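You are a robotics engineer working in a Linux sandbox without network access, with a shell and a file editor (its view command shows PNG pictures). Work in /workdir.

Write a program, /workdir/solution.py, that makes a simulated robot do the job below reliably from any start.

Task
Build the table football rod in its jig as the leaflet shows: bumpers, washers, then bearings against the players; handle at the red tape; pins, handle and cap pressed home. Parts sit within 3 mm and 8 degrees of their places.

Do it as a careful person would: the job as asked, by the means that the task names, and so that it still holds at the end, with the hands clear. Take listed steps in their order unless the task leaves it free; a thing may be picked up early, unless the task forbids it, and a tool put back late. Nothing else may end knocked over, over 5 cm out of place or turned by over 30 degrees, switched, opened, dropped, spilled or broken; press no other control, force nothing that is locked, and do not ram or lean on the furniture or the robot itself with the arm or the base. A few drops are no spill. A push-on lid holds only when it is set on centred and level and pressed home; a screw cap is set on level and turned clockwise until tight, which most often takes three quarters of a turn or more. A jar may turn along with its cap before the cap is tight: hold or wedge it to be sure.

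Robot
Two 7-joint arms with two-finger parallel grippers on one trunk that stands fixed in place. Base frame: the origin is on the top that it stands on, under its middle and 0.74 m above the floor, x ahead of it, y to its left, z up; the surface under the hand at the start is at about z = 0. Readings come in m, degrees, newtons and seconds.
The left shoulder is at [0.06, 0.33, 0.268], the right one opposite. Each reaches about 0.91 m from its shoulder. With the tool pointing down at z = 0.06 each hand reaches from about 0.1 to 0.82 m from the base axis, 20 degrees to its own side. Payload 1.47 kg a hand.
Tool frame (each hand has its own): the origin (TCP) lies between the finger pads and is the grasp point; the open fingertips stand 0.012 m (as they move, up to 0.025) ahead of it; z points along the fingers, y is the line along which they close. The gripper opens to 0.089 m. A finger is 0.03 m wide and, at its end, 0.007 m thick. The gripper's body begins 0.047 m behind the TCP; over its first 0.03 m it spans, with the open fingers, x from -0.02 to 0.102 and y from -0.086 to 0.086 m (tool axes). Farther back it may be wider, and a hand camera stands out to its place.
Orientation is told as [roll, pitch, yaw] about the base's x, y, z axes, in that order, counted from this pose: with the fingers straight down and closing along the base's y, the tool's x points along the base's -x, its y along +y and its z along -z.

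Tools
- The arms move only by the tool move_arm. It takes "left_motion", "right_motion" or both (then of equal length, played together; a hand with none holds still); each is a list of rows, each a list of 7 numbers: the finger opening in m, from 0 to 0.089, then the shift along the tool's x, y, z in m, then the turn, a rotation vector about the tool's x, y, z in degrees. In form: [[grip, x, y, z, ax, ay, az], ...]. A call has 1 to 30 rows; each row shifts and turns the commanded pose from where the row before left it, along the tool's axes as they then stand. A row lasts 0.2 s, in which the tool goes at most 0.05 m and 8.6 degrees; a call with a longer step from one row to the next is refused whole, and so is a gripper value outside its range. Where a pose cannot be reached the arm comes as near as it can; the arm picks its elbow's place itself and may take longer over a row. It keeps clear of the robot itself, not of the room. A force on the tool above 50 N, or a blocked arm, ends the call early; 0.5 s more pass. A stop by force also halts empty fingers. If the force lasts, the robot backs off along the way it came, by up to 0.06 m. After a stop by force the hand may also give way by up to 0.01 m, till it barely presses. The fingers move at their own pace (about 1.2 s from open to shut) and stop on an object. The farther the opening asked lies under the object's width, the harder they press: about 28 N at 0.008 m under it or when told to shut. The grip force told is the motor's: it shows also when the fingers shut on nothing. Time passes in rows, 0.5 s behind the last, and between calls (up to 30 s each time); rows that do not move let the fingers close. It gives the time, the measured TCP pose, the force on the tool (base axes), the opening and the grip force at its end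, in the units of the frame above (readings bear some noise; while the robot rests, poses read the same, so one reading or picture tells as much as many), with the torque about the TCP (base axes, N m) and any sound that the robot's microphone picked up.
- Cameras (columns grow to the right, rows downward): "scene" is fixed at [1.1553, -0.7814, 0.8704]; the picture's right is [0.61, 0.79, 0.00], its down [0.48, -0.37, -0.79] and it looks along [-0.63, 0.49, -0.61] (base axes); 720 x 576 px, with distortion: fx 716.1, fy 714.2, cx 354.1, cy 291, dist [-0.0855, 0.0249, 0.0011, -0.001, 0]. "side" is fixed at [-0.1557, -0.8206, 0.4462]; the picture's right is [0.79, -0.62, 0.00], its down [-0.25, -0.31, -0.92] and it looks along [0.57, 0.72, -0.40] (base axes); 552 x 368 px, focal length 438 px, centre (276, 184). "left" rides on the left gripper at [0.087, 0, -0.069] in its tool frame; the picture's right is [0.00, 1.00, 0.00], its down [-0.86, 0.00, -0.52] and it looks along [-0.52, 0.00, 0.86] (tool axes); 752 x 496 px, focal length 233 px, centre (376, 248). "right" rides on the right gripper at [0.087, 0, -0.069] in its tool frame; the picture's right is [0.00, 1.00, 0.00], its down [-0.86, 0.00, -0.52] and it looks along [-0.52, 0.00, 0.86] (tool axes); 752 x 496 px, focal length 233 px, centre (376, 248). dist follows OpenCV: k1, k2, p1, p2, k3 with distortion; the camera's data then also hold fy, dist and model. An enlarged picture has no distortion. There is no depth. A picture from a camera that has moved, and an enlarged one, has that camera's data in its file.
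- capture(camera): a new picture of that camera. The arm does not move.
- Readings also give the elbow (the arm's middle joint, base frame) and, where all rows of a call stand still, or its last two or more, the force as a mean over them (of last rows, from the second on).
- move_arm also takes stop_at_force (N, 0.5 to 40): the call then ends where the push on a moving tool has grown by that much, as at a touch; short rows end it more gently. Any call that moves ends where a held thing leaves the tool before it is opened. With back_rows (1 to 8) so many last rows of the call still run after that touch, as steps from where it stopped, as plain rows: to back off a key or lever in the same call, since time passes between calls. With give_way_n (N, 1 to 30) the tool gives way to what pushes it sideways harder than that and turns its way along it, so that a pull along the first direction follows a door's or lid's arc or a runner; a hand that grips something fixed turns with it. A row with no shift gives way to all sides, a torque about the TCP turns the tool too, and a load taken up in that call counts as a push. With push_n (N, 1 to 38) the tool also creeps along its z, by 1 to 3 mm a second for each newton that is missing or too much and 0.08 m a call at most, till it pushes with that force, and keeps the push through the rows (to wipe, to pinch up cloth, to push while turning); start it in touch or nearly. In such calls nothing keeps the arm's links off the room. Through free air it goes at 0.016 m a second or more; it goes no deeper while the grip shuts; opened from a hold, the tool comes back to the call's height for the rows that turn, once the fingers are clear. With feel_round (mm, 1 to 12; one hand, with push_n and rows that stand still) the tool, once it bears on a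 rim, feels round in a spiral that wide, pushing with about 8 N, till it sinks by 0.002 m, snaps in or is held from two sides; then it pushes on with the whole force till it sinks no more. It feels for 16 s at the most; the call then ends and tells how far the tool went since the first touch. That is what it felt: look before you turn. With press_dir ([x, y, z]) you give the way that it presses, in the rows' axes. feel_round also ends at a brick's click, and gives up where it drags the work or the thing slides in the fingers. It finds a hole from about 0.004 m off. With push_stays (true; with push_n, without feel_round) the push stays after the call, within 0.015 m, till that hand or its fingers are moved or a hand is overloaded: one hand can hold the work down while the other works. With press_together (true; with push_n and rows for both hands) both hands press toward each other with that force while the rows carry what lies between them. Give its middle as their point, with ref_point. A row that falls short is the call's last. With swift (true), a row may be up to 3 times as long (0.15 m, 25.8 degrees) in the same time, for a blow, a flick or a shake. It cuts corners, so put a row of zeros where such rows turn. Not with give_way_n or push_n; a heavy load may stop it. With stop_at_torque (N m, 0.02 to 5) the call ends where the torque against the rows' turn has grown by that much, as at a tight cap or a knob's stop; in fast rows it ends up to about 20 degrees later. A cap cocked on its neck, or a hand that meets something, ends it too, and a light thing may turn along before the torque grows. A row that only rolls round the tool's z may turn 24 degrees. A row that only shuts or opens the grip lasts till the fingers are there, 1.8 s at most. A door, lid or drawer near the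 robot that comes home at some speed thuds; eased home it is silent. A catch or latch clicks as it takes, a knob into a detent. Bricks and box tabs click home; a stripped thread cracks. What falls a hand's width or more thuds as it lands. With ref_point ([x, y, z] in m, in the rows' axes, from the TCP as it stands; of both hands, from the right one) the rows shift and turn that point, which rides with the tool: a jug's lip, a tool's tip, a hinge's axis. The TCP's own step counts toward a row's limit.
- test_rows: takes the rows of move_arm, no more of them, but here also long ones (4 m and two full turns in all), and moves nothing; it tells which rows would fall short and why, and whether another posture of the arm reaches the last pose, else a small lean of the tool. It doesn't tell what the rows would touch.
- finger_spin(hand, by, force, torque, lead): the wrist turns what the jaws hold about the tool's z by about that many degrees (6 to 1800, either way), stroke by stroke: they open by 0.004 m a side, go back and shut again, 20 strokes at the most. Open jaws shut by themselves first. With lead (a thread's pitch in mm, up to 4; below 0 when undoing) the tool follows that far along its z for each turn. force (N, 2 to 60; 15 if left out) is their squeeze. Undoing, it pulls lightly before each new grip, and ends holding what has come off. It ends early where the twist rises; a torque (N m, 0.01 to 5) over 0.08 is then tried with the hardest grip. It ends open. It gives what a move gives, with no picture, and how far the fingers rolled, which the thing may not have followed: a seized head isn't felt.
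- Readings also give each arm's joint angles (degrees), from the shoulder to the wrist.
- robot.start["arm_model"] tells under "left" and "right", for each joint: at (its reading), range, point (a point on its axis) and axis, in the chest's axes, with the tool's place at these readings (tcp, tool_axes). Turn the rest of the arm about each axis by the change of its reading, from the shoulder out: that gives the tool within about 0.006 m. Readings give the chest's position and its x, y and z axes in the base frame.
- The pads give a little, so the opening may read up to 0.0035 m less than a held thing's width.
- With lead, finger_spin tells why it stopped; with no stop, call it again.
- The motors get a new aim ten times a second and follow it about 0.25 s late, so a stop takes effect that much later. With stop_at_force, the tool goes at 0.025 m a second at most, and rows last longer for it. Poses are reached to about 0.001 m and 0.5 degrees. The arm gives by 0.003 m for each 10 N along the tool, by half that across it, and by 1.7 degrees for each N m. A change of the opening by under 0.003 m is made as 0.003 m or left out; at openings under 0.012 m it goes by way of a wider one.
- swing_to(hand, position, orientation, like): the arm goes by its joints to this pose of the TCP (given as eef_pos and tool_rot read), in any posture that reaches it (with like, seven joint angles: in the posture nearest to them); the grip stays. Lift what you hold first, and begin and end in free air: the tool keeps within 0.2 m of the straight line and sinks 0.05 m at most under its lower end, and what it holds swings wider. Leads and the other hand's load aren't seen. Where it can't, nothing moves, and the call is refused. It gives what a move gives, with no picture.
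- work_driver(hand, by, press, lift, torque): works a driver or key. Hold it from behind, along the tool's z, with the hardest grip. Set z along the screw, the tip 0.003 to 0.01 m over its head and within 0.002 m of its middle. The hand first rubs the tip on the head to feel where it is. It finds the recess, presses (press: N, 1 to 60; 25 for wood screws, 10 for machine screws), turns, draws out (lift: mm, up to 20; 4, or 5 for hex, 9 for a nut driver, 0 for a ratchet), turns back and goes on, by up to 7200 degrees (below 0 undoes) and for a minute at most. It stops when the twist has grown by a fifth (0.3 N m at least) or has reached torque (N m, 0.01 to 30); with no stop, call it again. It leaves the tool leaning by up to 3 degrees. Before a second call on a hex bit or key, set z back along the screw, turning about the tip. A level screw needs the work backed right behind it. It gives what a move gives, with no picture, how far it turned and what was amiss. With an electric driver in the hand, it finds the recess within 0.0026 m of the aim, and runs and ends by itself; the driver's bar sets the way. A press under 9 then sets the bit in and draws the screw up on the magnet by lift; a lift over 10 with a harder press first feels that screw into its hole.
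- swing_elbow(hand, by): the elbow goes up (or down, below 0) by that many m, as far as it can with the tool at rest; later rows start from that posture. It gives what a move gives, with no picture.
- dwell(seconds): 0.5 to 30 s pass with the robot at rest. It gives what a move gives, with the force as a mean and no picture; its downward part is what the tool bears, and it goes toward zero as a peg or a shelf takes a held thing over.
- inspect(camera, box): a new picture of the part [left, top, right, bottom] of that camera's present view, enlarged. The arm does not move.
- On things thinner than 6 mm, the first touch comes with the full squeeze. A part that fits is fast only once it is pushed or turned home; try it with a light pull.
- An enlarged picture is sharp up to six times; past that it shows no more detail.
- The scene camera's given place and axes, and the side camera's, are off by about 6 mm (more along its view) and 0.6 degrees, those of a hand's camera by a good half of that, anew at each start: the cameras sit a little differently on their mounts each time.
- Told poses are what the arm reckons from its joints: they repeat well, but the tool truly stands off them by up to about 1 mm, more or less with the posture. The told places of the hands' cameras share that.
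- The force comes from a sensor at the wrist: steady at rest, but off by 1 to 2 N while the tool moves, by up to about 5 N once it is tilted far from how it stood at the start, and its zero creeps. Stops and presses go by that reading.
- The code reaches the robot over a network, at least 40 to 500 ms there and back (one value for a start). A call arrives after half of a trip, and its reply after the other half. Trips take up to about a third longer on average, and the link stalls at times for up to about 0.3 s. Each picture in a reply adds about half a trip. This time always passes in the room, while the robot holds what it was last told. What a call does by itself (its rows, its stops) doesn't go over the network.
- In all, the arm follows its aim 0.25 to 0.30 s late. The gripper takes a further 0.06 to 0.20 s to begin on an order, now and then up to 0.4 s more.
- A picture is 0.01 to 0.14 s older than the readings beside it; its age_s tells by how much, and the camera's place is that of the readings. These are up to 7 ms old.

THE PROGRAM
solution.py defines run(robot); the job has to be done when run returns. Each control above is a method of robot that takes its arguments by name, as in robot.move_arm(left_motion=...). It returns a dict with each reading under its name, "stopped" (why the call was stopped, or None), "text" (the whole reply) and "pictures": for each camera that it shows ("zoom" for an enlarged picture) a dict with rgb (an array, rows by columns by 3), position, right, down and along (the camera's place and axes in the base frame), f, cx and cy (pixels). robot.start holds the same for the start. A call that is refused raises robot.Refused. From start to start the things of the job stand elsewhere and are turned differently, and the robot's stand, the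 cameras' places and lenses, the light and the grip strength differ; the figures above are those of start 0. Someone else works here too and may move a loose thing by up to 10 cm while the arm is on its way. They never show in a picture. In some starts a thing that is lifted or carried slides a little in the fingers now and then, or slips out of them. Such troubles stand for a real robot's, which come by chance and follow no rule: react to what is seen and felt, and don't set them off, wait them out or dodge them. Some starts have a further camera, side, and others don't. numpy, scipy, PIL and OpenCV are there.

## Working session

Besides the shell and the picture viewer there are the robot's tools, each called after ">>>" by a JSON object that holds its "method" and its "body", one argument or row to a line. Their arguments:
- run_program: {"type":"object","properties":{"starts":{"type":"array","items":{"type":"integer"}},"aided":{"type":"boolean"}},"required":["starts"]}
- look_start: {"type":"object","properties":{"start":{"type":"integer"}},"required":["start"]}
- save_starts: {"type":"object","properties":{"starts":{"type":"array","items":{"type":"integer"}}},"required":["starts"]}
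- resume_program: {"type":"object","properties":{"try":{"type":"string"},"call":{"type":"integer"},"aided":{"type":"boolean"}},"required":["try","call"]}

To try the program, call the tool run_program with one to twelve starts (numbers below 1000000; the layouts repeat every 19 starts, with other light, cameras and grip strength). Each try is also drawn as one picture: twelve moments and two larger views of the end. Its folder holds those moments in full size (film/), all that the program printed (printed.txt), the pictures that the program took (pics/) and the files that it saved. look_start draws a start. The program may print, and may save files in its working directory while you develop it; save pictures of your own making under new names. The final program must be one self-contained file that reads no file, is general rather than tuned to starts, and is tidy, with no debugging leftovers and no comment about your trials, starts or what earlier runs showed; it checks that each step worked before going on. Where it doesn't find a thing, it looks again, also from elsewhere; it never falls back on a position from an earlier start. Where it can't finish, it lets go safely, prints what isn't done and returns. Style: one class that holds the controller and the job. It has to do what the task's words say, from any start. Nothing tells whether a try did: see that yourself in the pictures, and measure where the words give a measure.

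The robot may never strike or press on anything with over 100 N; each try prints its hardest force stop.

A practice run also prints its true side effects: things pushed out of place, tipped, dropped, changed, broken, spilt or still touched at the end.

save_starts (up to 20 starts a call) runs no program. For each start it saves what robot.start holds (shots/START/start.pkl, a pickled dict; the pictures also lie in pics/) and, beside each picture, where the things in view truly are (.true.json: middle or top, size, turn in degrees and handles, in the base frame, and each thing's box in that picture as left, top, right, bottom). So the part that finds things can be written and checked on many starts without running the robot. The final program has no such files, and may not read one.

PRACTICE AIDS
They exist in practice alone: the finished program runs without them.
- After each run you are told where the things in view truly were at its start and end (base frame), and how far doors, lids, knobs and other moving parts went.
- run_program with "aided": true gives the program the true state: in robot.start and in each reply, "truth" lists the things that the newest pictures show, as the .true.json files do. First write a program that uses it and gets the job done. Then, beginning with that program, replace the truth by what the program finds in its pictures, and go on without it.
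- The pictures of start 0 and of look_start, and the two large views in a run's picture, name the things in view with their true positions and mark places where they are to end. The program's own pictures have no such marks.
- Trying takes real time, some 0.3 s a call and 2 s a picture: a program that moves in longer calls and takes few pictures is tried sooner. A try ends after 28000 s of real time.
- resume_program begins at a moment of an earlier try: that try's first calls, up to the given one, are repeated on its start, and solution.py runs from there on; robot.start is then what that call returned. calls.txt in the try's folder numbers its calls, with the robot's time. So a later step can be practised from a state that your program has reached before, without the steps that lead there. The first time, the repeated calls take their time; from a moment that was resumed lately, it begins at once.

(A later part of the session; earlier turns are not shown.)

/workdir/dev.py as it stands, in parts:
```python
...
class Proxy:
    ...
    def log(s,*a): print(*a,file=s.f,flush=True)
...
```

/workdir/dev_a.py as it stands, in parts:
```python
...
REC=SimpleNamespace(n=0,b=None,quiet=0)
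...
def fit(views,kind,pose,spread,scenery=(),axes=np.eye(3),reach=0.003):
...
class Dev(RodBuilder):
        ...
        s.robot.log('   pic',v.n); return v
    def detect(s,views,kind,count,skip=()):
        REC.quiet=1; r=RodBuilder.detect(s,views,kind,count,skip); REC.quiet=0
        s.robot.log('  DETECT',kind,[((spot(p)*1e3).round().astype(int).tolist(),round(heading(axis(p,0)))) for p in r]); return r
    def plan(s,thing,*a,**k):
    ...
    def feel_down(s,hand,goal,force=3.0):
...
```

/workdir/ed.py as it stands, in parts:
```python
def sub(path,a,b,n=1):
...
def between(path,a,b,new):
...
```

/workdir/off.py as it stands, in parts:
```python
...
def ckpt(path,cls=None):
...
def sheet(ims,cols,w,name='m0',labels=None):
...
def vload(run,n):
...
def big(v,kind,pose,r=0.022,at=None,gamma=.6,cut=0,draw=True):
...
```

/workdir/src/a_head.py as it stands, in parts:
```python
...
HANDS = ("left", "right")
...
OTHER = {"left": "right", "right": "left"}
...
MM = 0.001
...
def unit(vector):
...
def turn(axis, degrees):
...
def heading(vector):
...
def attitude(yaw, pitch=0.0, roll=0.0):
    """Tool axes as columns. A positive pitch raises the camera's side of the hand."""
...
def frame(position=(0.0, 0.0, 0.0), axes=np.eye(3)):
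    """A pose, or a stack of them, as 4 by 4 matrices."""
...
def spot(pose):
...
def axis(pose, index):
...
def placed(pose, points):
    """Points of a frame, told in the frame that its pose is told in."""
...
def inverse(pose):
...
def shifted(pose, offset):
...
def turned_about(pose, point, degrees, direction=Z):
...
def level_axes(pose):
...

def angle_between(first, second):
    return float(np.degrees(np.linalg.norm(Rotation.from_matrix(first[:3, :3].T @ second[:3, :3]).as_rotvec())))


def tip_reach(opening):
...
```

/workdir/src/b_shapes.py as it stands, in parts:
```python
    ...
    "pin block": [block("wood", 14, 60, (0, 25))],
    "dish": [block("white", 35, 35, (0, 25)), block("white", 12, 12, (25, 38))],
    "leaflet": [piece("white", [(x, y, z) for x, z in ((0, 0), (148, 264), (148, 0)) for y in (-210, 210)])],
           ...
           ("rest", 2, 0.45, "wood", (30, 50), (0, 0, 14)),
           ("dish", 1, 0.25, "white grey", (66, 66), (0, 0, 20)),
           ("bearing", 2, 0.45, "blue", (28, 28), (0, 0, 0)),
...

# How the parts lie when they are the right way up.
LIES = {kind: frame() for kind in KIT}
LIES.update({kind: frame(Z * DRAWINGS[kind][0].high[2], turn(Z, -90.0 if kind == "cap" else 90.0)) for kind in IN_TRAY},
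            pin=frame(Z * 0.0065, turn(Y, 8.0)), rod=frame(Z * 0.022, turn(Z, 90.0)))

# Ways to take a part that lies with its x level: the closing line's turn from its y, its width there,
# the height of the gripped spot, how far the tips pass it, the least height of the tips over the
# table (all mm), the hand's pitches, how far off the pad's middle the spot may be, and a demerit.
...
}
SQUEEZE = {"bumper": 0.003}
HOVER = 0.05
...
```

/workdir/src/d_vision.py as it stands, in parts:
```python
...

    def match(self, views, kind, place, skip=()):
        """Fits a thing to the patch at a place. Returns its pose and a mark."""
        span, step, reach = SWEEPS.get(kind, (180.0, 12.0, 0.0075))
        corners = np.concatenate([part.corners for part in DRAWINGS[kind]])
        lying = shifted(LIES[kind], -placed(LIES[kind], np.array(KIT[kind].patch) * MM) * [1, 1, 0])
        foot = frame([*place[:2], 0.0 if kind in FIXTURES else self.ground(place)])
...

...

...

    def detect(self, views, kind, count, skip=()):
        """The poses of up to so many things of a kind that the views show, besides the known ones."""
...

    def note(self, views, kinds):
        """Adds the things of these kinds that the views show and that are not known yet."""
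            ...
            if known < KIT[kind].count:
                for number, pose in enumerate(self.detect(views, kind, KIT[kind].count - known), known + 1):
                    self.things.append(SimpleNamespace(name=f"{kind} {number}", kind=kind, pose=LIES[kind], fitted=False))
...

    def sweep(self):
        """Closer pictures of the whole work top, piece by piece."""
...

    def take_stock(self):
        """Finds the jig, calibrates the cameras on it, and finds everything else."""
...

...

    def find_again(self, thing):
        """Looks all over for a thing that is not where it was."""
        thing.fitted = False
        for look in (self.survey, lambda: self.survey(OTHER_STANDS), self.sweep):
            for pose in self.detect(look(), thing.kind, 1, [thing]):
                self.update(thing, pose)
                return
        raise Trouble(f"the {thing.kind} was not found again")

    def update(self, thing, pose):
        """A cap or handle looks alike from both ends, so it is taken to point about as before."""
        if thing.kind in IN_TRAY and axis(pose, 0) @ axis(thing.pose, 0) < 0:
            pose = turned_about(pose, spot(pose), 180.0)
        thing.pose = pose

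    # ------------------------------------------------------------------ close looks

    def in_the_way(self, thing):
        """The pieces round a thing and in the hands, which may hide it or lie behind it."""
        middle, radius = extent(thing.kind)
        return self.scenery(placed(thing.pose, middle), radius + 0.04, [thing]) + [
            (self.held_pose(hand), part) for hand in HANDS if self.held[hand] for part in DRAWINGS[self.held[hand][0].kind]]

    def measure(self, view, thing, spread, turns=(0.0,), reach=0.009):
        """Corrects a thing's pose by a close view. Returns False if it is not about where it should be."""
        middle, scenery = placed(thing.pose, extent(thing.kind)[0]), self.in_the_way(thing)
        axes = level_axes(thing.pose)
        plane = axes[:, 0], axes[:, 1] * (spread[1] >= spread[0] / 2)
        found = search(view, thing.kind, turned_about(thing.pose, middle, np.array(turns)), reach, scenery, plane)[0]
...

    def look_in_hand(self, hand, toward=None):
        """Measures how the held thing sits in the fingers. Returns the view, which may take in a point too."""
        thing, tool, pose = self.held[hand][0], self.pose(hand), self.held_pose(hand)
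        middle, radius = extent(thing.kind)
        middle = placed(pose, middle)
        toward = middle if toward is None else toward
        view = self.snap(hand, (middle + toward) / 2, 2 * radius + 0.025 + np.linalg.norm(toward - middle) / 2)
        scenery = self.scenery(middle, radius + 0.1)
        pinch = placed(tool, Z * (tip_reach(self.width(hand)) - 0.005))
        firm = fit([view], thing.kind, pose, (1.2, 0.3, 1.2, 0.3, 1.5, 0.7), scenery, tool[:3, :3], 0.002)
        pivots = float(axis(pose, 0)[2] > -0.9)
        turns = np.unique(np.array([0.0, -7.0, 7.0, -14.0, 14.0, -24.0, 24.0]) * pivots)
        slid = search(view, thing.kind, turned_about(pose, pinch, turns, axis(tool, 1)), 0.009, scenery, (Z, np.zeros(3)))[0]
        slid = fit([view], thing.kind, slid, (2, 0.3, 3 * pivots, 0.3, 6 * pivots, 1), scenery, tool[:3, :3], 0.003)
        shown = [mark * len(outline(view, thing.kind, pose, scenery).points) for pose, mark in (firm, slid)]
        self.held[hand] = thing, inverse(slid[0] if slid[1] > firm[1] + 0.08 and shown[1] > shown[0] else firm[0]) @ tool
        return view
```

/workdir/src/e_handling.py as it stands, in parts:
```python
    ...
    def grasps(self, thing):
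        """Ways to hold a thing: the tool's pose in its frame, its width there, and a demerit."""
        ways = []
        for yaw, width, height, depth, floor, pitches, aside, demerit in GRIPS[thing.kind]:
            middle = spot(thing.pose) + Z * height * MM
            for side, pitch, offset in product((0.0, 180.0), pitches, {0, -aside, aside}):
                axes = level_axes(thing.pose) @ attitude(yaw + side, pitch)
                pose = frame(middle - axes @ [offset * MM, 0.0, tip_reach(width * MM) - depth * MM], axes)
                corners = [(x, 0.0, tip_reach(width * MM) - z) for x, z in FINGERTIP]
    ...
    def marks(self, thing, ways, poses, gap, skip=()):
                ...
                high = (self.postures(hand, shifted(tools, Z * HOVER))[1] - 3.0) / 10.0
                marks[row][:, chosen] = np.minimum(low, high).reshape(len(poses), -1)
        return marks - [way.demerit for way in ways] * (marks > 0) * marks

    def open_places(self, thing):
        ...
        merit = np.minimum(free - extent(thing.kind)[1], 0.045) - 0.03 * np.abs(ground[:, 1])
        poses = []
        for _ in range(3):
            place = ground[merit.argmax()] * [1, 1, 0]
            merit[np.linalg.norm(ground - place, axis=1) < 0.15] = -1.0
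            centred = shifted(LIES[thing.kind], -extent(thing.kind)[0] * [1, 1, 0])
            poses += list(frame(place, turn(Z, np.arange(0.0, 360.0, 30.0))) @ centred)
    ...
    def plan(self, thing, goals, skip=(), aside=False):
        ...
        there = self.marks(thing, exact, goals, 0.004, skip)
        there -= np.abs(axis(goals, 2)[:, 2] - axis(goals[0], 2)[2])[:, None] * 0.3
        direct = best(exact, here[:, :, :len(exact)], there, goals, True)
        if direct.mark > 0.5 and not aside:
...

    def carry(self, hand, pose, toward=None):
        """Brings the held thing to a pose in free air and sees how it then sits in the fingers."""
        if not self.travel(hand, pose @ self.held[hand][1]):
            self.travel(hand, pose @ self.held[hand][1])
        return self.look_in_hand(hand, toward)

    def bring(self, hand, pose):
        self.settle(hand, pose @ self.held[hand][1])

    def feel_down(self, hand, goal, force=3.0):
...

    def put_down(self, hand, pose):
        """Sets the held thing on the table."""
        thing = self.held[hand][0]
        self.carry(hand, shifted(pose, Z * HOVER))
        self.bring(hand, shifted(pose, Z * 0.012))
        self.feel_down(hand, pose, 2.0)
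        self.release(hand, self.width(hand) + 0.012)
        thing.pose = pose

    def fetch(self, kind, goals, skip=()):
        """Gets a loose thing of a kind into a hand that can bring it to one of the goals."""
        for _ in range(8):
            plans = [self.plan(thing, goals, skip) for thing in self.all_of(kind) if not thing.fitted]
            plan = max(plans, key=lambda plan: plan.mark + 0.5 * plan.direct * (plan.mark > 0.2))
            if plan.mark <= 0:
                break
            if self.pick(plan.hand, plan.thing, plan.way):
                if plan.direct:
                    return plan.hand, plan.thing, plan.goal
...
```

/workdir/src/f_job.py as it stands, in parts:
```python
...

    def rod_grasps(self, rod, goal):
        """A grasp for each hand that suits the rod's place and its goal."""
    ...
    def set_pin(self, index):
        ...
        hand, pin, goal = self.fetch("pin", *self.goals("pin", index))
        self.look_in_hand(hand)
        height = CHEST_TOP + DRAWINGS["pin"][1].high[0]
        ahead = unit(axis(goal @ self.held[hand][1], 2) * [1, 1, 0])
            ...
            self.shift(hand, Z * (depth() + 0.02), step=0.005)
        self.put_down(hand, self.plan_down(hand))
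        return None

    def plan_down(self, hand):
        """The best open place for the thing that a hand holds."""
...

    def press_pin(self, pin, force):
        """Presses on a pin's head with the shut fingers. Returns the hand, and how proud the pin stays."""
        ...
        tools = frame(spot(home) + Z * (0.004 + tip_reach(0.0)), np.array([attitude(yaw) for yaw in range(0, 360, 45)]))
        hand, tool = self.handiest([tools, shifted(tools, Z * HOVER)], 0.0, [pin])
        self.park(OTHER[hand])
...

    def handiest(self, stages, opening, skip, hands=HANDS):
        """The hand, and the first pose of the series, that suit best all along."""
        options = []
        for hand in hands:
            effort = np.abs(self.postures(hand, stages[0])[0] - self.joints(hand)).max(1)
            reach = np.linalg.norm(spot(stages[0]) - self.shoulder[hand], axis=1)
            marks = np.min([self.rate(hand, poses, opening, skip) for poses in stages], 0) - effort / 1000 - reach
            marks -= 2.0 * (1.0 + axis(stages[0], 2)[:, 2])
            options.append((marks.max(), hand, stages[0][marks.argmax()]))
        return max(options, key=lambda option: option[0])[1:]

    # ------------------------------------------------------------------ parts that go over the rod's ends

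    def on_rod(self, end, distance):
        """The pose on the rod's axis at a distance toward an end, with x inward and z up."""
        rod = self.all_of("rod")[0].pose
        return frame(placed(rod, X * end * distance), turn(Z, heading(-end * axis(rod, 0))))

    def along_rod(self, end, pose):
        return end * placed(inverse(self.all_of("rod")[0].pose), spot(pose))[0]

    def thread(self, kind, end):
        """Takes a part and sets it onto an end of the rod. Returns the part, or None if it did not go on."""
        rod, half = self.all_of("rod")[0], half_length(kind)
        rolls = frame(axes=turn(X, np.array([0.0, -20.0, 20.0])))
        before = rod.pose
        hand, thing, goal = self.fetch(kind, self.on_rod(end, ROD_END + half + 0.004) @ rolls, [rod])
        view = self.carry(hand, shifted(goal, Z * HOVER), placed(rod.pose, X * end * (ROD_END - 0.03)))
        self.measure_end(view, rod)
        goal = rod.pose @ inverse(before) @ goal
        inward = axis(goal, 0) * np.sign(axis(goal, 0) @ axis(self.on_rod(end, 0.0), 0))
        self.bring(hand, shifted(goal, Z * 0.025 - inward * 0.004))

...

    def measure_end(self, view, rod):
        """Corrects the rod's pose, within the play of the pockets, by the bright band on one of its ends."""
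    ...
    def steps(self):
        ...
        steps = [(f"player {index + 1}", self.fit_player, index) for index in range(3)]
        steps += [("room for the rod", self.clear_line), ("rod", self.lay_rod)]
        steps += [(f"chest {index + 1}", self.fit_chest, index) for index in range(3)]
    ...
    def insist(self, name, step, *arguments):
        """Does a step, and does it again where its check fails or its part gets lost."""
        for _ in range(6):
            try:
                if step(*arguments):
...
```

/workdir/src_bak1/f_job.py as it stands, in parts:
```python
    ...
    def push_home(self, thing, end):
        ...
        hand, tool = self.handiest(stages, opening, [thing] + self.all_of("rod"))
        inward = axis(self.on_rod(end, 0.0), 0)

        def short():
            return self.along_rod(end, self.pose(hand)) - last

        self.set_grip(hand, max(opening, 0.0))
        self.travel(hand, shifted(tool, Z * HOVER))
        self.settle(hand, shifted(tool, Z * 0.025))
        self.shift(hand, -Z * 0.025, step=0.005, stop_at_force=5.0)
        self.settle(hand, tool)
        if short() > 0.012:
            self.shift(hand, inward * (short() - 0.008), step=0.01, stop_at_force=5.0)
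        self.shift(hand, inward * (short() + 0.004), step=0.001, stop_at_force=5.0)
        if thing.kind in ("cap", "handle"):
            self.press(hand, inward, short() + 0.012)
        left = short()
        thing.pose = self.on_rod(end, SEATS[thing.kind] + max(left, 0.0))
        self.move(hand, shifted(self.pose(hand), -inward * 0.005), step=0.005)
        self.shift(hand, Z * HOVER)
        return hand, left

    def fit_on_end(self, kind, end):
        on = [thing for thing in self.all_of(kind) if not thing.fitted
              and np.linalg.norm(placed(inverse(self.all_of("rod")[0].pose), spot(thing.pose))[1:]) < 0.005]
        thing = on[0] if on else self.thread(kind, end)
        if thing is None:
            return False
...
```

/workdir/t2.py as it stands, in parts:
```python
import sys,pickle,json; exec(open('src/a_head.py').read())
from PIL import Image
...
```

View /workdir/pics/m0.png

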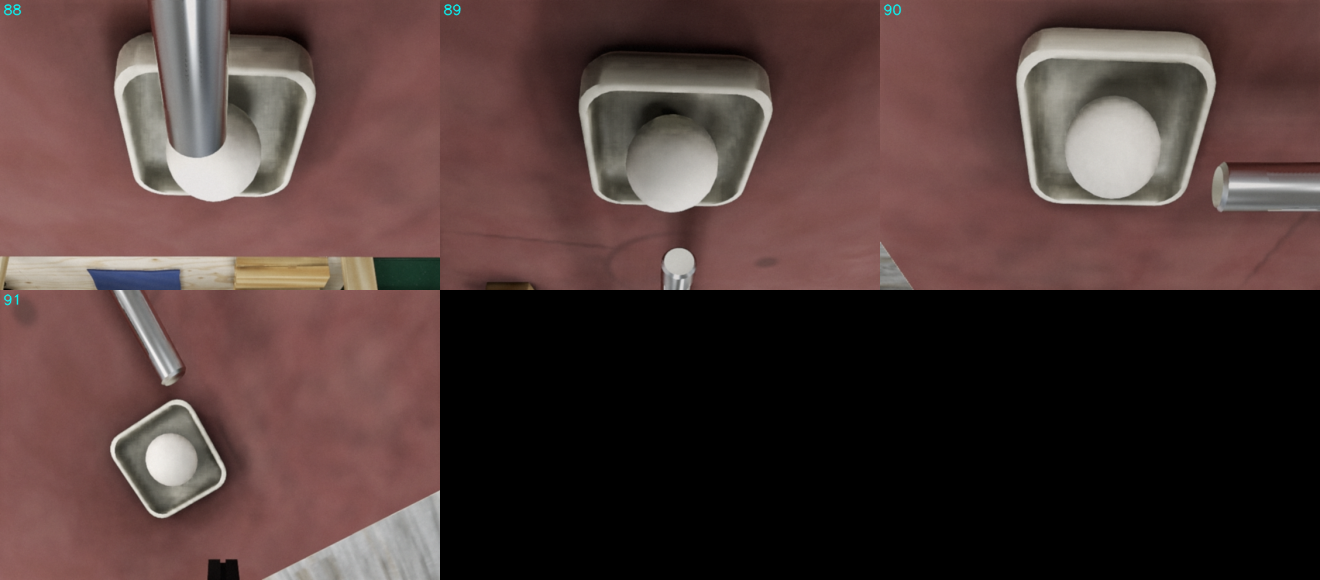

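```bash
cd /workdir && grep 'stop_at' runs/051*/log.txt | sed 's/play<move_all<move<//; s/, /,/g' | cut -c1-130; cat > t9.py <<'EOF'
from off import *
b=ckpt('runs/050_start204/end.pkl'); d=b.all_of('dish')[0]
V=[vload('051',n) for n in (88,89,90)]; rod=b.all_of('rod')[0]; sc=[(rod.pose,q) for q in DRAWINGS['rod']]
def bowl(S,r,H): return piece('white',[(np.sign(a+1e-9)*(S-r)+a,np.sign(c+1e-9)*(S-r)+c,z) for a,c in circle(r,24)@turn(Z,7.5)[:2,:2] for z in (0,H)])
def ball(R,z): return turned('white',[(R*np.sin(a),R*np.cos(a)) for a in np.radians(np.arange(-80,81,20))],z)
R=[]
for S in (28,29,30,31,32):
  for H in (12,14,16,18,20):
    DRAWINGS['dish']=[bowl(S,10,H)]; p=search(V[2],'dish',[d.pose],.01,sc)[0]; p,m=fit(V,'dish',p,(4,4,0,0,0,5),sc,reach=.005); R.append((m,S,H,p))
R.sort(key=lambda r:-r[0]); print([(round(r[0],2),r[1],r[2]) for r in R[:5]]); _,S,H,p=R[0]; print(spot(p),heading(axis(p,0)))
DRAWINGS['dish']=[bowl(S,10,H),ball(17.5,20.5)]
v=vload('051',91); q=search(v,'dish',[p],.04,sc)[0]; q,m=fit([v],'dish',q,(4,4,0,0,0,8),sc,reach=.005); print(spot(q),heading(axis(q,0)),m)
sheet([big(x,'dish',p,.05,gamma=1) for x in V]+[big(v,'dish',q,.05,gamma=1)],4,330)
EOF
python3 t9.py
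```

```text
848 1083s play<move_all<move {'stop_at_force': 4.0} L p[257.1,307.7,28.0] r[0.2,0.0,90.1] F[-0.6,0.2,0.2] w0.0/18   
849 1084s shift {'stop_at_force': 8.0} L p[267.3,307.1,28.4] r[0.2,0.0,90.1] F[-0.9,0.3,0.3] w0.0/18   
850 1085s shift {'stop_at_force': 8.0} L p[276.9,306.8,28.1] r[0.2,0.0,90.1] F[-0.5,0.2,0.1] w0.0/18   
851 1086s shift {'stop_at_force': 8.0} L p[286.9,307.1,27.9] r[0.2,0.0,90.1] F[-0.8,0.5,0.2] w0.0/18   
852 1088s shift {'stop_at_force': 8.0} L p[296.4,307.0,27.8] r[0.2,0.0,90.1] F[-0.7,0.2,0.5] w0.0/18   
[(0.47, 32, 18), (0.42, 31, 18), (0.41, 32, 20), (0.4, 30, 20), (0.39, 31, 20)]
[ 0.3058  0.3035 -0.    ] -2.686773710495623
[ 0.3425  0.3045 -0.    ] -0.22896672708792437 0.8074517620781821
```

View /workdir/pics/m0.png

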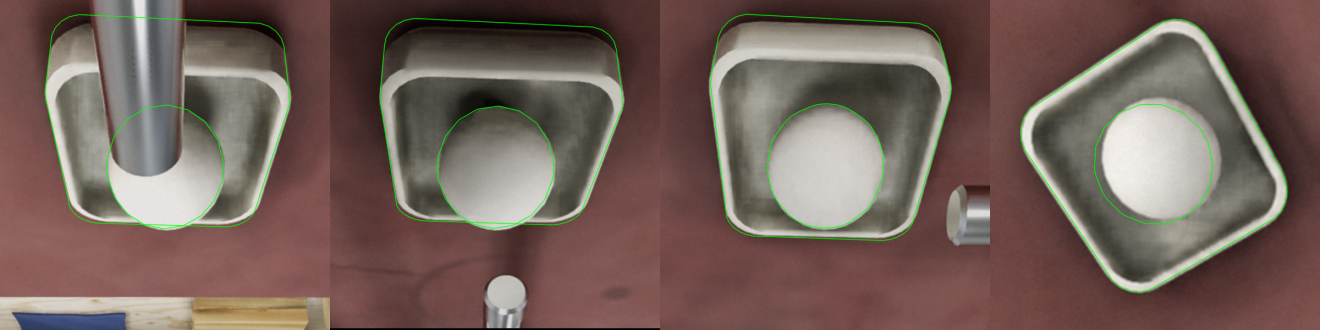

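```bash
cd /workdir && python3 - <<'EOF'
from ed import *
# ---- shapes
sub('src/b_shapes.py','''    "dish": [block("white", 35, 35, (0, 25)), block("white", 12, 12, (25, 38))],''','''    "dish": [piece("white", [(x + 22 * np.sign(x), y + 22 * np.sign(y), z) for x, y in circle(10, 18) @ turn(Z, 5)[:2, :2]
                             for z in (2, 18)]),
             turned("white", [(x, y) for x, y in circle(17.5, 18) if y > 1], 20.5)],''')
sub('src/b_shapes.py','''("dish", 1, 0.25, "white grey", (66, 66), (0, 0, 20))''','''("dish", 1, 0.4, "white grey", (60, 60), (0, 0, 18))''')
between('src/b_shapes.py','# Ways to take a part','SQUEEZE = ','''UPENDED = {kind: frame(Z * half_length(kind), turn(Y, 90.0)) for kind in IN_TRAY[:4]}

# Ways to take a part that lies with its x level: the closing line's turn from its y, its width there,
# the gripped spot along x and up, how far the tips pass it, the least height of the tips over the
# table (all mm), the hand's pitches, how far off the pad's middle the spot may be, and a demerit.
# A part sits exactly in the jaws only in the way without demerit; the others serve to fetch it out.
LEANS = (0, -15, 15, -30, 30)
GRIPS = {
    "player": [(0, 40, (0, 10), 7, 1.5, LEANS, 0, 0.0), (0, 25, (-39, 16), 7, 1.5, LEANS[:3], 0, 0.15),
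               (0, 21, (-66, 16), 7, 1.5, LEANS, 8, 0.4)],
    "chest": [(0, 30, (0, 12), 3.2, 8.8, (0,), 0, 0.0), (0, 40, (0, 5), 4, 1, LEANS, 8, 0.1),
              (90, 40, (0, 7), 5, 1, LEANS, 8, 0.1)],
    "pin": [(0, 12, (0, 0), 5, 0.8, (-8, 0, -15), 0, 0.0), (0, 12, (0, 0), 3.5, 0.8, LEANS, 8, 0.1),
            (25, 12, (0, 0), 4, 0.8, LEANS, 8, 0.2), (-25, 12, (0, 0), 4, 0.8, LEANS, 8, 0.2),
            (90, 8.4, (0, 4.4), 1.8, 8.8, (0, -10, 10, -20, 20), 9, 0.3)],
    "bumper": [(0, 26, (0, 0), 6, 1.5, LEANS, 0, 0.0)],
    "washer": [(0, 29, (0, 0), 7, 1.5, LEANS, 0, 0.0)],
    "bearing": [(0, 39, (0, 0), 9, 1.5, LEANS, 0, 0.0)],
    "cap": [(0, 22, (0, 0), 5, 1.5, LEANS, 0, 0.0)],
    "handle": [(0, 30, (0, 0), 7, 1.5, LEANS, 0, 0.0)],
}
UPENDED_GRIPS = {kind: [(yaw, GRIPS[kind][0][1], (0, 0), depth, 0.8, (-20, -30), aside, 0.0) for yaw in range(0, 180, 30)]
                 for kind, depth, aside in (("bumper", 5, 0), ("washer", 2, 9), ("bearing", 9, 0), ("cap", 5, 0))}
''')
sub('src/b_shapes.py','''turn(Z, 90.0)))

UPENDED''','''turn(Z, 90.0)))
UPENDED''')
sub('src/b_shapes.py','# How the parts lie when they are the right way up.','# How the parts lie when they are the right way up, and how those stand that have fallen on an end.')
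sub('src/a_head.py','''def angle_between(''','''def upright(pose):
    return abs(axis(pose, 0)[2]) > 0.9


def angle_between(''')
# ---- vision
sub('src/d_vision.py','''    def match(self, views, kind, place, skip=()):
        """Fits a thing to the patch at a place. Returns its pose and a mark."""''','''    def match(self, views, kind, lie, place, skip=()):
        """Fits a thing that lies so to the patch at a place. Returns its pose and a mark."""''')
sub('src/d_vision.py','''shifted(LIES[kind], -placed(LIES[kind], np.array(KIT[kind].patch) * MM) * [1, 1, 0])''','''shifted(lie, -placed(lie, np.array(KIT[kind].patch) * MM) * [1, 1, 0])''')
between('src/d_vision.py','    def detect(','    def note(','''    def detect(self, views, kind, lie, count, skip=()):
        """Marks and poses for up to so many things of a kind that lie so in the views, besides the known ones."""
        entry = KIT[kind]
        height = placed(lie, np.array(entry.patch) * MM)[2] + (0.003 if kind in IN_TRAY else 0.0)
        size = 1.8 * DRAWINGS[kind][0].high[1:] if upright(lie) else np.array(entry.size) * MM
        places = [placed(tray.pose, [x * MM, y * MM, height + 0.003]) for tray in self.all_of("tray")
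                  for nest, x, y, _, _ in NESTS if nest == kind]
        places += list(patches(views, entry.colours, size, height, self.table))
        peaks = (place for place in places if not self.taken(place, kind, skip))
        found = []
        for _, place in zip(range(4 + 6 * count), peaks):
            pose, mark = self.match(views, kind, lie, place, skip)
            if mark > entry.sure / 2 and (kind in FIXTURES or self.has_room(kind, pose, skip)):
                found = sorted(found + [(mark, pose)], key=lambda result: -result[0])
                found = [(mark, pose) for index, (mark, pose) in enumerate(found) if not any(
                    np.linalg.norm(spot(pose) - spot(other)) < max(size) for _, other in found[:index])]
            if sum(mark > entry.sure for mark, _ in found) >= count:
                break
        return found[:count]

''')
sub('src/d_vision.py','''for number, pose in enumerate(self.detect(views, kind, KIT[kind].count - known), known + 1):''','''for number, (_, pose) in enumerate(self.detect(views, kind, LIES[kind], KIT[kind].count - known), known + 1):''')
between('src/d_vision.py','    def sweep(','    def take_stock(','''    def overlook(self, point, distance, span):
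        """A picture from above a point, in a list that is empty where no hand gets there."""
        hand = self.visit(point, distance)
        return [self.snap(hand, point, span)] if hand else []

    def sweep(self):
        """Closer pictures of the whole work top, piece by piece."""
        return [view for index, aside in enumerate(np.arange(-0.54, 0.55, 0.18))
                for ahead in (0.16, 0.36, 0.54)[::1 if index % 2 else -1]
                for view in self.overlook(np.array([ahead, aside, 0.0]), 0.26, 0.3)]

''')
between('src/d_vision.py','    def find_again(','    # ------------------------------------------------------------------ close looks','''    def find_again(self, thing):
        """Looks for a thing that is not where it was, nearby and then all over, and checks finds from close by."""
        kind, last, refuted = thing.kind, spot(thing.pose) * [1, 1, 0], []
        lies = [LIES[kind]] + ([UPENDED[kind]] if kind in UPENDED else [])
        thing.fitted = False
        for look in (lambda: self.overlook(last, 0.28, 0.34), self.survey, lambda: self.survey(OTHER_STANDS), self.sweep):
            views = look()
            finds = [find for lie in lies for find in self.detect(views, kind, lie, 1 + len(refuted), [thing])]
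            for _, pose in sorted(finds, key=lambda find: -find[0])[:3 + len(refuted)]:
                place = placed(pose, np.array(KIT[kind].patch) * MM)
                if all(np.linalg.norm(place - other) > 0.02 for other in refuted):
                    close = self.overlook(place, 0.19, 2 * extent(kind)[1] + 0.06)
                    pose, mark = max((self.match(close, kind, lie, place, [thing]) for lie in lies), key=lambda find: find[1])
                    if mark > 0.75 * KIT[kind].sure:
                        self.update(thing, pose)
                        return
                    refuted.append(place)
        raise Trouble(f"the {kind} was not found again")

    def update(self, thing, pose):
        """A round part looks alike from both ends, so it is taken to point about as before, or down."""
        if thing.kind in IN_TRAY and axis(pose, 0) @ (axis(thing.pose, 0) - 0.3 * Z) < 0:
            pose = pose @ END_FOR_END
        thing.pose = pose

''')
sub('src/b_shapes.py','''
# Ways to take a part''','''END_FOR_END = frame(axes=turn(Z, 180.0))

# Ways to take a part''')
sub('src/d_vision.py','''        axes = level_axes(thing.pose)
''','''        axes = np.eye(3) if upright(thing.pose) else level_axes(thing.pose)
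''')
between('src/d_vision.py','    def look_in_hand(',None,'''    def look_in_hand(self, hand, toward=None):
        """Measures how the held thing sits in the fingers. Returns the view, which may take in a point too,
        or None if the thing has slid too far to be measured."""
        thing, tool, pose = self.held[hand][0], self.pose(hand), self.held_pose(hand)
        middle, radius = extent(thing.kind)
        middle = placed(pose, middle)
        toward = middle if toward is None else toward
        view = self.snap(hand, (middle + toward) / 2, 2 * radius + 0.025 + np.linalg.norm(toward - middle) / 2)
        scenery = self.scenery(middle, radius + 0.1)
        pinch = placed(tool, Z * (tip_reach(self.width(hand)) - 0.005))
        firm = fit([view], thing.kind, pose, (1.2, 0.3, 1.2, 0.3, 1.5, 0.7), scenery, tool[:3, :3], 0.002)
        pivots = float(not upright(pose))
        turns = np.unique(np.array([0.0, -7.0, 7.0, -14.0, 14.0, -24.0, 24.0]) * pivots)
        slid = search(view, thing.kind, turned_about(pose, pinch, turns, axis(tool, 1)), 0.009, scenery, (Z, np.zeros(3)))[0]
        slid = fit([view], thing.kind, slid, (2, 0.3, 3 * pivots, 0.3, 6 * pivots, 1), scenery, tool[:3, :3], 0.003)
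        shown = [mark * len(outline(view, thing.kind, pose, scenery).points) for pose, mark in (firm, slid)]
        found, mark = slid if slid[1] > firm[1] + 0.08 and shown[1] > shown[0] else firm
        if mark < (FAIR if thing.kind == "pin" else 1.75 * FAIR):
            return None
        self.held[hand] = thing, inverse(found) @ tool
        return view if np.linalg.norm(placed(found @ inverse(pose), pinch) - pinch) < 0.0045 else None
''')
# ---- handling
sub('src/e_handling.py','''        ways = []
        for yaw, width, height, depth, floor, pitches, aside, demerit in GRIPS[thing.kind]:
            middle = spot(thing.pose) + Z * height * MM
            for side, pitch, offset in product((0.0, 180.0), pitches, {0, -aside, aside}):
                axes = level_axes(thing.pose) @ attitude(yaw + side, pitch)
''','''        ways, level = [], turn(Z, heading(axis(thing.pose, 1)) - 90.0)
        grips = UPENDED_GRIPS if upright(thing.pose) else GRIPS
        for yaw, width, (along, height), depth, floor, pitches, aside, demerit in grips[thing.kind]:
            middle = spot(thing.pose) + level @ [along, 0.0, height] * MM
            for side, pitch, offset in product((0.0, 180.0), pitches, {0, -aside, aside}):
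                axes = level @ attitude(yaw + side, pitch)
''')
sub('src/e_handling.py','''                marks[row][:, chosen] = np.minimum(low, high).reshape(len(poses), -1)
''','''                mark = np.minimum(low, high)
                marks[row][:, chosen] = (mark * (1.0 - 0.5 * axis(tools, 1)[:, 2] ** 2 * (mark > 0))).reshape(len(poses), -1)
''')
sub('src/e_handling.py','''        there -= np.abs(axis(goals, 2)[:, 2] - axis(goals[0], 2)[2])[:, None] * 0.3
''','')
sub('src/e_handling.py','''        poses = []
        for _ in range(3):''','''        lie = LIES[thing.kind]
        if thing.kind in UPENDED and upright(thing.pose):
            lie = frame(spot(UPENDED[thing.kind]), thing.pose[:3, :3])
        poses = []
        for _ in range(3):''')
sub('src/e_handling.py','centred = shifted(LIES[thing.kind], ','centred = shifted(lie, ')
between('src/e_handling.py','    def carry(','    def bring(','''    def carry(self, hand, pose, toward=None):
        """Brings the held thing to a pose in free air and returns a view of it. If it has slid, it is set down."""
        self.travel(hand, pose @ self.held[hand][1])
        view = self.look_in_hand(hand, toward)
        if view is None:
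            raise Lost(self.put_aside(hand))
        return view

''')
between('src/e_handling.py','    def put_down(','    def fetch(','''    def put_down(self, hand, pose):
        """Sets the held thing on the table."""
        thing = self.held[hand][0]
        self.travel(hand, shifted(pose, Z * HOVER) @ self.held[hand][1])
        doubt = 0.0 if self.look_in_hand(hand) else 0.02
        self.bring(hand, shifted(pose, Z * (0.012 + doubt)))
        self.feel_down(hand, shifted(pose, -Z * doubt), 2.0)
        self.release(hand, self.width(hand) + 0.012)
        thing.pose = pose

    def put_aside(self, hand):
        """Sets the held thing on the best open place, and returns it."""
        thing, grasp = self.held[hand]
        places = self.open_places(thing)
        self.put_down(hand, places[self.rate(hand, places @ grasp, self.opening[hand] + 0.02).argmax()])
        return thing

''')
# ---- job
between('src/f_job.py','    def plan_down(','    def press_pin(','')
sub('src/f_job.py','''        self.put_down(hand, self.plan_down(hand))
        return None''','''        self.put_aside(hand)
        return None''')
sub('src/f_job.py','''        self.look_in_hand(hand)
        height''','''        self.carry(hand, self.held_pose(hand))
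        height''')
sub('src/f_job.py','''rolls = frame(axes=turn(X, np.array([0.0, -20.0, 20.0])))''','''rolls = frame(axes=turn(X, np.append(np.arange(0.0, 360.0, 30.0), [-15.0, 15.0])))''')
between('src/f_job.py','''        inward = axis(goal, 0) * np.sign''','    def measure_end(','''        inward = axis(self.on_rod(end, 0.0), 0)
        self.bring(hand, shifted(goal, Z * 0.025 - inward * 0.004))

        def depth():
            return ROD_END + half - self.along_rod(end, self.held_pose(hand))

        for up, aside in PECKS:
            self.bring(hand, shifted(goal, (np.cross(Z, inward) * aside + Z * up) * MM))
            self.shift(hand, inward * 0.016, step=0.001, stop_at_force=6.0)
            if depth() > 0.007:
                break
            self.shift(hand, -inward * (depth() + 0.004), step=0.004)
        entered = depth() > 0.007
        if not entered or self.look_in_hand(hand) is None:
            self.shift(hand, -inward * (depth() + 0.008), step=0.004)
            self.shift(hand, Z * HOVER)
            self.put_aside(hand)
            if not entered and kind in ("cap", "handle"):
                thing.pose = thing.pose @ END_FOR_END
            return None
        self.shift(hand, inward * (THREAD[kind] - depth()), step=0.003, stop_at_force=6.0)
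        self.release(hand, self.width(hand) + 0.012)
        thing.pose, thing.fitted = self.on_rod(end, self.along_rod(end, thing.pose)), True
        return thing if self.confirm(hand, thing, ON_ROD) else None

''')
sub('src/f_job.py','''    def rod_grasps(''','''    def clear_ends(self):
        """Pushes the dish a little aside if its ball stands where the parts have to pass onto the rod."""
        line = inverse(self.groove_line(self.all_of("rod")[0]))

        def intrusion(point):
            along, aside, _ = placed(line, point)
            return min(0.05 - abs(aside), ROD_END + (0.064 if along > 0 else 0.135) - abs(along))

        for dish in self.all_of("dish"):
            if intrusion(spot(dish.pose)) > -0.008:
                for view in self.overlook(spot(dish.pose), 0.19, 0.13):
                    self.measure(view, dish, (4, 4, 0, 0, 0, 8), (0.0, -12.0, 12.0))
            if intrusion(spot(dish.pose)) > 0.0:
                pushes = [turn(Z, yaw) @ axis(dish.pose, 0) * way for yaw in range(0, 360, 90)
                          for way in np.arange(0.008, 0.037, 0.004)]
                pushes.sort(key=lambda push: 5 * max(intrusion(spot(dish.pose) + push), -0.002) + np.linalg.norm(push))
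                any(self.nudge(dish, push) for push in pushes if intrusion(spot(dish.pose) + push) < intrusion(spot(dish.pose)))
        return True

    def rod_grasps(''')
sub('src/f_job.py','''        steps += [("room for the rod", self.clear_line), ("rod", self.lay_rod)]''','''        steps += [("room at the ends", self.clear_ends), ("room for the rod", self.clear_line), ("rod", self.lay_rod)]''')
between('src/f_job.py','    def handiest(','    # ------------------------------------------------------------------ parts that go','')
sub('src/e_handling.py','''    def fetch(''','''    def handiest(self, stages, opening, skip, hands=HANDS):
        """The hand, and the first pose of the series, that suit best all along; and their mark."""
        options = []
        for hand in hands:
            marks = np.min([self.rate(hand, poses, opening, skip) for poses in stages], 0)
            effort = np.abs(self.postures(hand, stages[0])[0] - self.joints(hand)).max(1) / 1000
            effort += np.linalg.norm(spot(stages[0]) - self.shoulder[hand], axis=1) + 2.0 * (1.0 + axis(stages[0], 2)[:, 2])
            best = np.argmax(marks - effort)
            options.append((marks[best] - effort[best], hand, stages[0][best], marks[best]))
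        return max(options, key=lambda option: option[0])[1:]

    def nudge(self, thing, push):
        """Shoves a thing over the table with the side of the shut fingers. Returns False where there is no room."""
        way, corners = unit(push), np.concatenate([placed(thing.pose, part.corners) for part in DRAWINGS[thing.kind]])
        behind = (spot(thing.pose) + way * (((corners - spot(thing.pose)) @ way).min() - 0.0185)) * [1, 1, 0]
        tools = frame(behind + Z * (self.ground(behind) + 0.003 + tip_reach(0.0)), np.array(
            [attitude(heading(way) + side, pitch) for side in (-90.0, 90.0) for pitch in LEANS[:3]]))
        hand, tool, mark = self.handiest([tools, shifted(tools, push), shifted(tools, Z * HOVER)], 0.0, [thing])
        if mark <= 0 or self.clearance((corners + push)[None], 0.0, [thing])[0] < 0.0:
            return False
        self.park(OTHER[hand])
        self.set_grip(hand, 0.0)
        self.travel(hand, shifted(tool, Z * HOVER))
        self.settle(hand, shifted(tool, Z * 0.035))
        if self.move(hand, tool, step=0.005, stop_at_force=4.0):
            self.shift(hand, push + way * 0.005, step=0.002, stop_at_force=5.0)
            thing.pose = shifted(thing.pose, push)
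        self.shift(hand, -way * 0.004)
        self.shift(hand, Z * HOVER)
        return True

    def fetch(''')
sub('src/f_job.py','hand, tool = self.handiest(','hand, tool, _ = self.handiest(')
sub('src/f_job.py','for _ in range(6):\n            try','for _ in range(8):\n            try')
sub('dev_a.py','''    def detect(s,views,kind,count,skip=()):
        REC.quiet=1; r=RodBuilder.detect(s,views,kind,count,skip); REC.quiet=0
        s.robot.log('  DETECT',kind,[((spot(p)*1e3).round().astype(int).tolist(),round(heading(axis(p,0)))) for p in r]); return r''','''    def detect(s,views,kind,*a):
        REC.quiet=1; r=RodBuilder.detect(s,views,kind,*a); REC.quiet=0
        s.robot.log('  DETECT',kind,[((spot(p)*1e3).round().astype(int).tolist(),round(heading(axis(p,0))),round(m,2)) for m,p in r]); return r
    def look_in_hand(s,hand,toward=None):
        g=s.held[hand][1]; k=s.held[hand][0].kind; v=RodBuilder.look_in_hand(s,hand,toward); d=inverse(s.held[hand][1])@g
        s.robot.log('  INHAND',k,'ok' if v else 'SLID',(spot(inverse(s.held[hand][1]))-spot(inverse(g))).round(4)*1e3,round(angle_between(d,np.eye(4)),1)); return v
    def find_again(s,thing):
        was=spot(thing.pose); RodBuilder.find_again(s,thing); s.robot.log('  FOUND',thing.name,(was*1e3).round(),'->',(spot(thing.pose)*1e3).round(),'upright'*int(upright(thing.pose)))''')
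EOF
./build.sh dev.py dev_a.py; cat t7.py | head -40; ./lg.sh 'PLAN|STEP|DETECT|FOUND|N>|fit (mark|pin|chest)' 400 050_start202 | sed -n '/STEP chest 3/,/STEP pin 1 True/p' | awk '{k=$1 $2 $3; if(k!=p) print; p=k}' | sed 's/move_all<//' | cut -c1-130
```

```text
exec(open('/workdir/off.py').read())
def go(s,show=()):
    views,cal,c=data(s); b=builder(s%19); b.trace=[]; t0=time.time()
    b.table=table_top(views); out=[]
    def note(kinds):
        for kind in kinds:
            b.trace=[]; b.note(views,[kind]); n=KIT[kind].count
            ms=[(m,sc) for k,sc,p,m in b.trace if any(t.pose is p for t in b.things)]; bad=[(m,sc) for k,sc,p,m in b.trace if not any(np.linalg.norm(spot(t.pose)-spot(p))<.01 for t in b.all_of(kind))]
            out.append('%s%s %s%s'%(kind[:4],'!!' if len(ms)<n else '',','.join('%d'%(m*100) for m,_ in ms),'(x%d)'%(max(bad)[0]*100) if bad else ''))
            if kind in show: print(kind,' '.join('(%d,%d)%.2f/%.2f'%(*(spot(p)[:2]*1e3),sc,m) for k,sc,p,m in b.trace))
    note(['jig']); b.trace=[]; b.calibrate(cal); j=b.all_of('jig')[0].pose
    if 0: print(s,'cal',b.trace[0][0],b.trace[0][1].round(2),'jig',((spot(j)-[.31,c,0])*1e3).round(1),round(heading(axis(j,0)),2),'bias',*[(b.bias[h]*1e3).round(1) for h in HANDS])
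    for v in views: v.pose=shifted(v.pose@b.mount_error[v.hand],-b.bias[v.hand])
    note([k for k in KIT if k !='jig']); print(s,' '.join(out),'%.0fs'%(time.time()-t0))
    L=b.all_of('leaflet')[0].pose; print('     leaflet',((spot(L)-[.518,c+.012,0])*1e3).round(),round(heading(axis(L,0)),1),'pins',[(spot(t.pose)[:2]*1e3).round().astype(int).tolist() for t in b.all_of('pin')])
    return b,views
def plan_pic(b,views):
    g=level_grid(.01); T=np.zeros(g.shape[:2]+(3,)); W=np.zeros(g.shape[:2])
    for v in views:
        r=g-spot(v.pose); w=in_view(v,g)*r[...,2]**2/(r**2).sum(-1); k=w>W; T[k]=sample(v.smooth,project(v,g))[k]; W[k]=w[k]
    im=cv2.resize(T.astype(np.uint8),None,fx=2,fy=2)
    for t in b.things:
        for p in DRAWINGS[t.kind]:
            q=(placed(t.pose,p.corners)[:,1::-1]+[.72,0])/.001
            cv2.polylines(im,[np.round(cv2.convexHull(q.astype(np.float32))).astype(np.int32)],True,(0,255,0) if t.kind!='pin' else (0,255,255),1)
    return np.ascontiguousarray(im[::-1,::-1][30:-40,120:-120])
if __name__=='__main__':
    S=[int(a) for a in sys.argv[1].split(',')] if sys.argv[1]!='all' else SETS; ims=[]
    for s in S:
        b,views=go(s,sys.argv[2:]); ims.append(plan_pic(b,views)); pickle.dump((b.robot.start,{k:v for k,v in b.__dict__.items() if k not in('robot','trace')},0),open(f'/tmp/found{s}.pkl','wb'))
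    sheet(ims,2,950,labels=S)
STEP chest 3 True snaps 0
  PLAN pin 1 right direct 0.78 w12 dem0.05
  PLAN pin 2 right via [133. -13.   6.] 0.64 w12 dem0.30
  PLAN pin 3 left direct 1.14 w12 dem0.05
   fit pin v[47] m0.68 [434.1,-60.1,6.5] h-18.6 d [-0.2,0.7,0] [0,0,0.3]
   fit pin v[48] m0.45 [434.6,-60.4,56.1] h-18.7 d [-0.3,-0.1,-0.4] [0,0,0]
   fit pin v[49] m0.73 [309.4,-241.7,133.5] h40.2 d [0.2,0,0.2] [0,-0.8,0.1]
   fit chest v[49] m0.77 [309.9,-241.0,45.7] h0.2 d [0.1,-0.3,0] [0,0,0.2]
   fit pin v[50] m0.72 [309.6,-241.6,132.9] h54.0 d [0.2,-0.2,0.2] [0,-0.5,0.1]
   fit chest v[50] m0.77 [310.3,-241.3,45.7] h0.1 d [0.4,-0.3,0] [0,0,-0.1]
   fit pin v[51] m0.71 [310.4,-241.4,132.8] h44.0 d [-0.2,0,-0.2] [0,-0.6,0.1]
   fit chest v[51] m0.69 [310.6,-241.4,45.7] h0.1 d [0.3,-0.1,0] [0,0,0]
   fit pin v[52] m0.72 [310.7,-241.2,132.6] h47.7 d [0,0.1,0.2] [0,-0.6,0]
   fit chest v[52] m0.71 [310.6,-241.6,45.7] h0.1 d [0,-0.2,0] [0,0,0]
   fit pin v[53] m0.73 [311.2,-241.5,132.7] h49.8 d [-0.3,-0.1,-0.1] [0,-0.5,0.1]
   fit chest v[53] m0.68 [310.8,-241.8,45.7] h0.1 d [0.1,-0.2,0] [0,0,0]
   fit pin v[54] m0.85 [140.1,-15.1,56.7] h90.0 d [0.3,0.2,0.4] [0,-0.7,0.1]
STEP pin 1 False snaps 0
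  PLAN pin 1 right direct 0.78 w12 dem0.05
  PLAN pin 2 right via [433. -13.   6.] 0.64 w12 dem0.30
  PLAN pin 3 left direct 1.20 w12 dem0.00
   fit pin v[55] m0.66 [139.5,-10.7,6.5] h88.6 d [3.8,0.5,0] [0,0.0,-1.4]
   fit pin v[56] m0.83 [140.1,-10.1,55.6] h89.9 d [0.7,-0.3,0.5] [0,-0.2,0.8]
   fit pin v[57] m0.69 [311.2,-242.2,132.8] h83.8 d [-0.5,-0.1,-0.2] [0,0.1,-0.1]
   fit chest v[57] m0.76 [310.7,-242.2,45.8] h0.2 d [0,-0.4,0] [0,0,0.0]
   fit pin v[58] m0.80 [310.0,-240.6,65.4] h45.0 d [-0.5,0.8,0] [0,0.0,0]
STEP pin 1 True snaps 1
```

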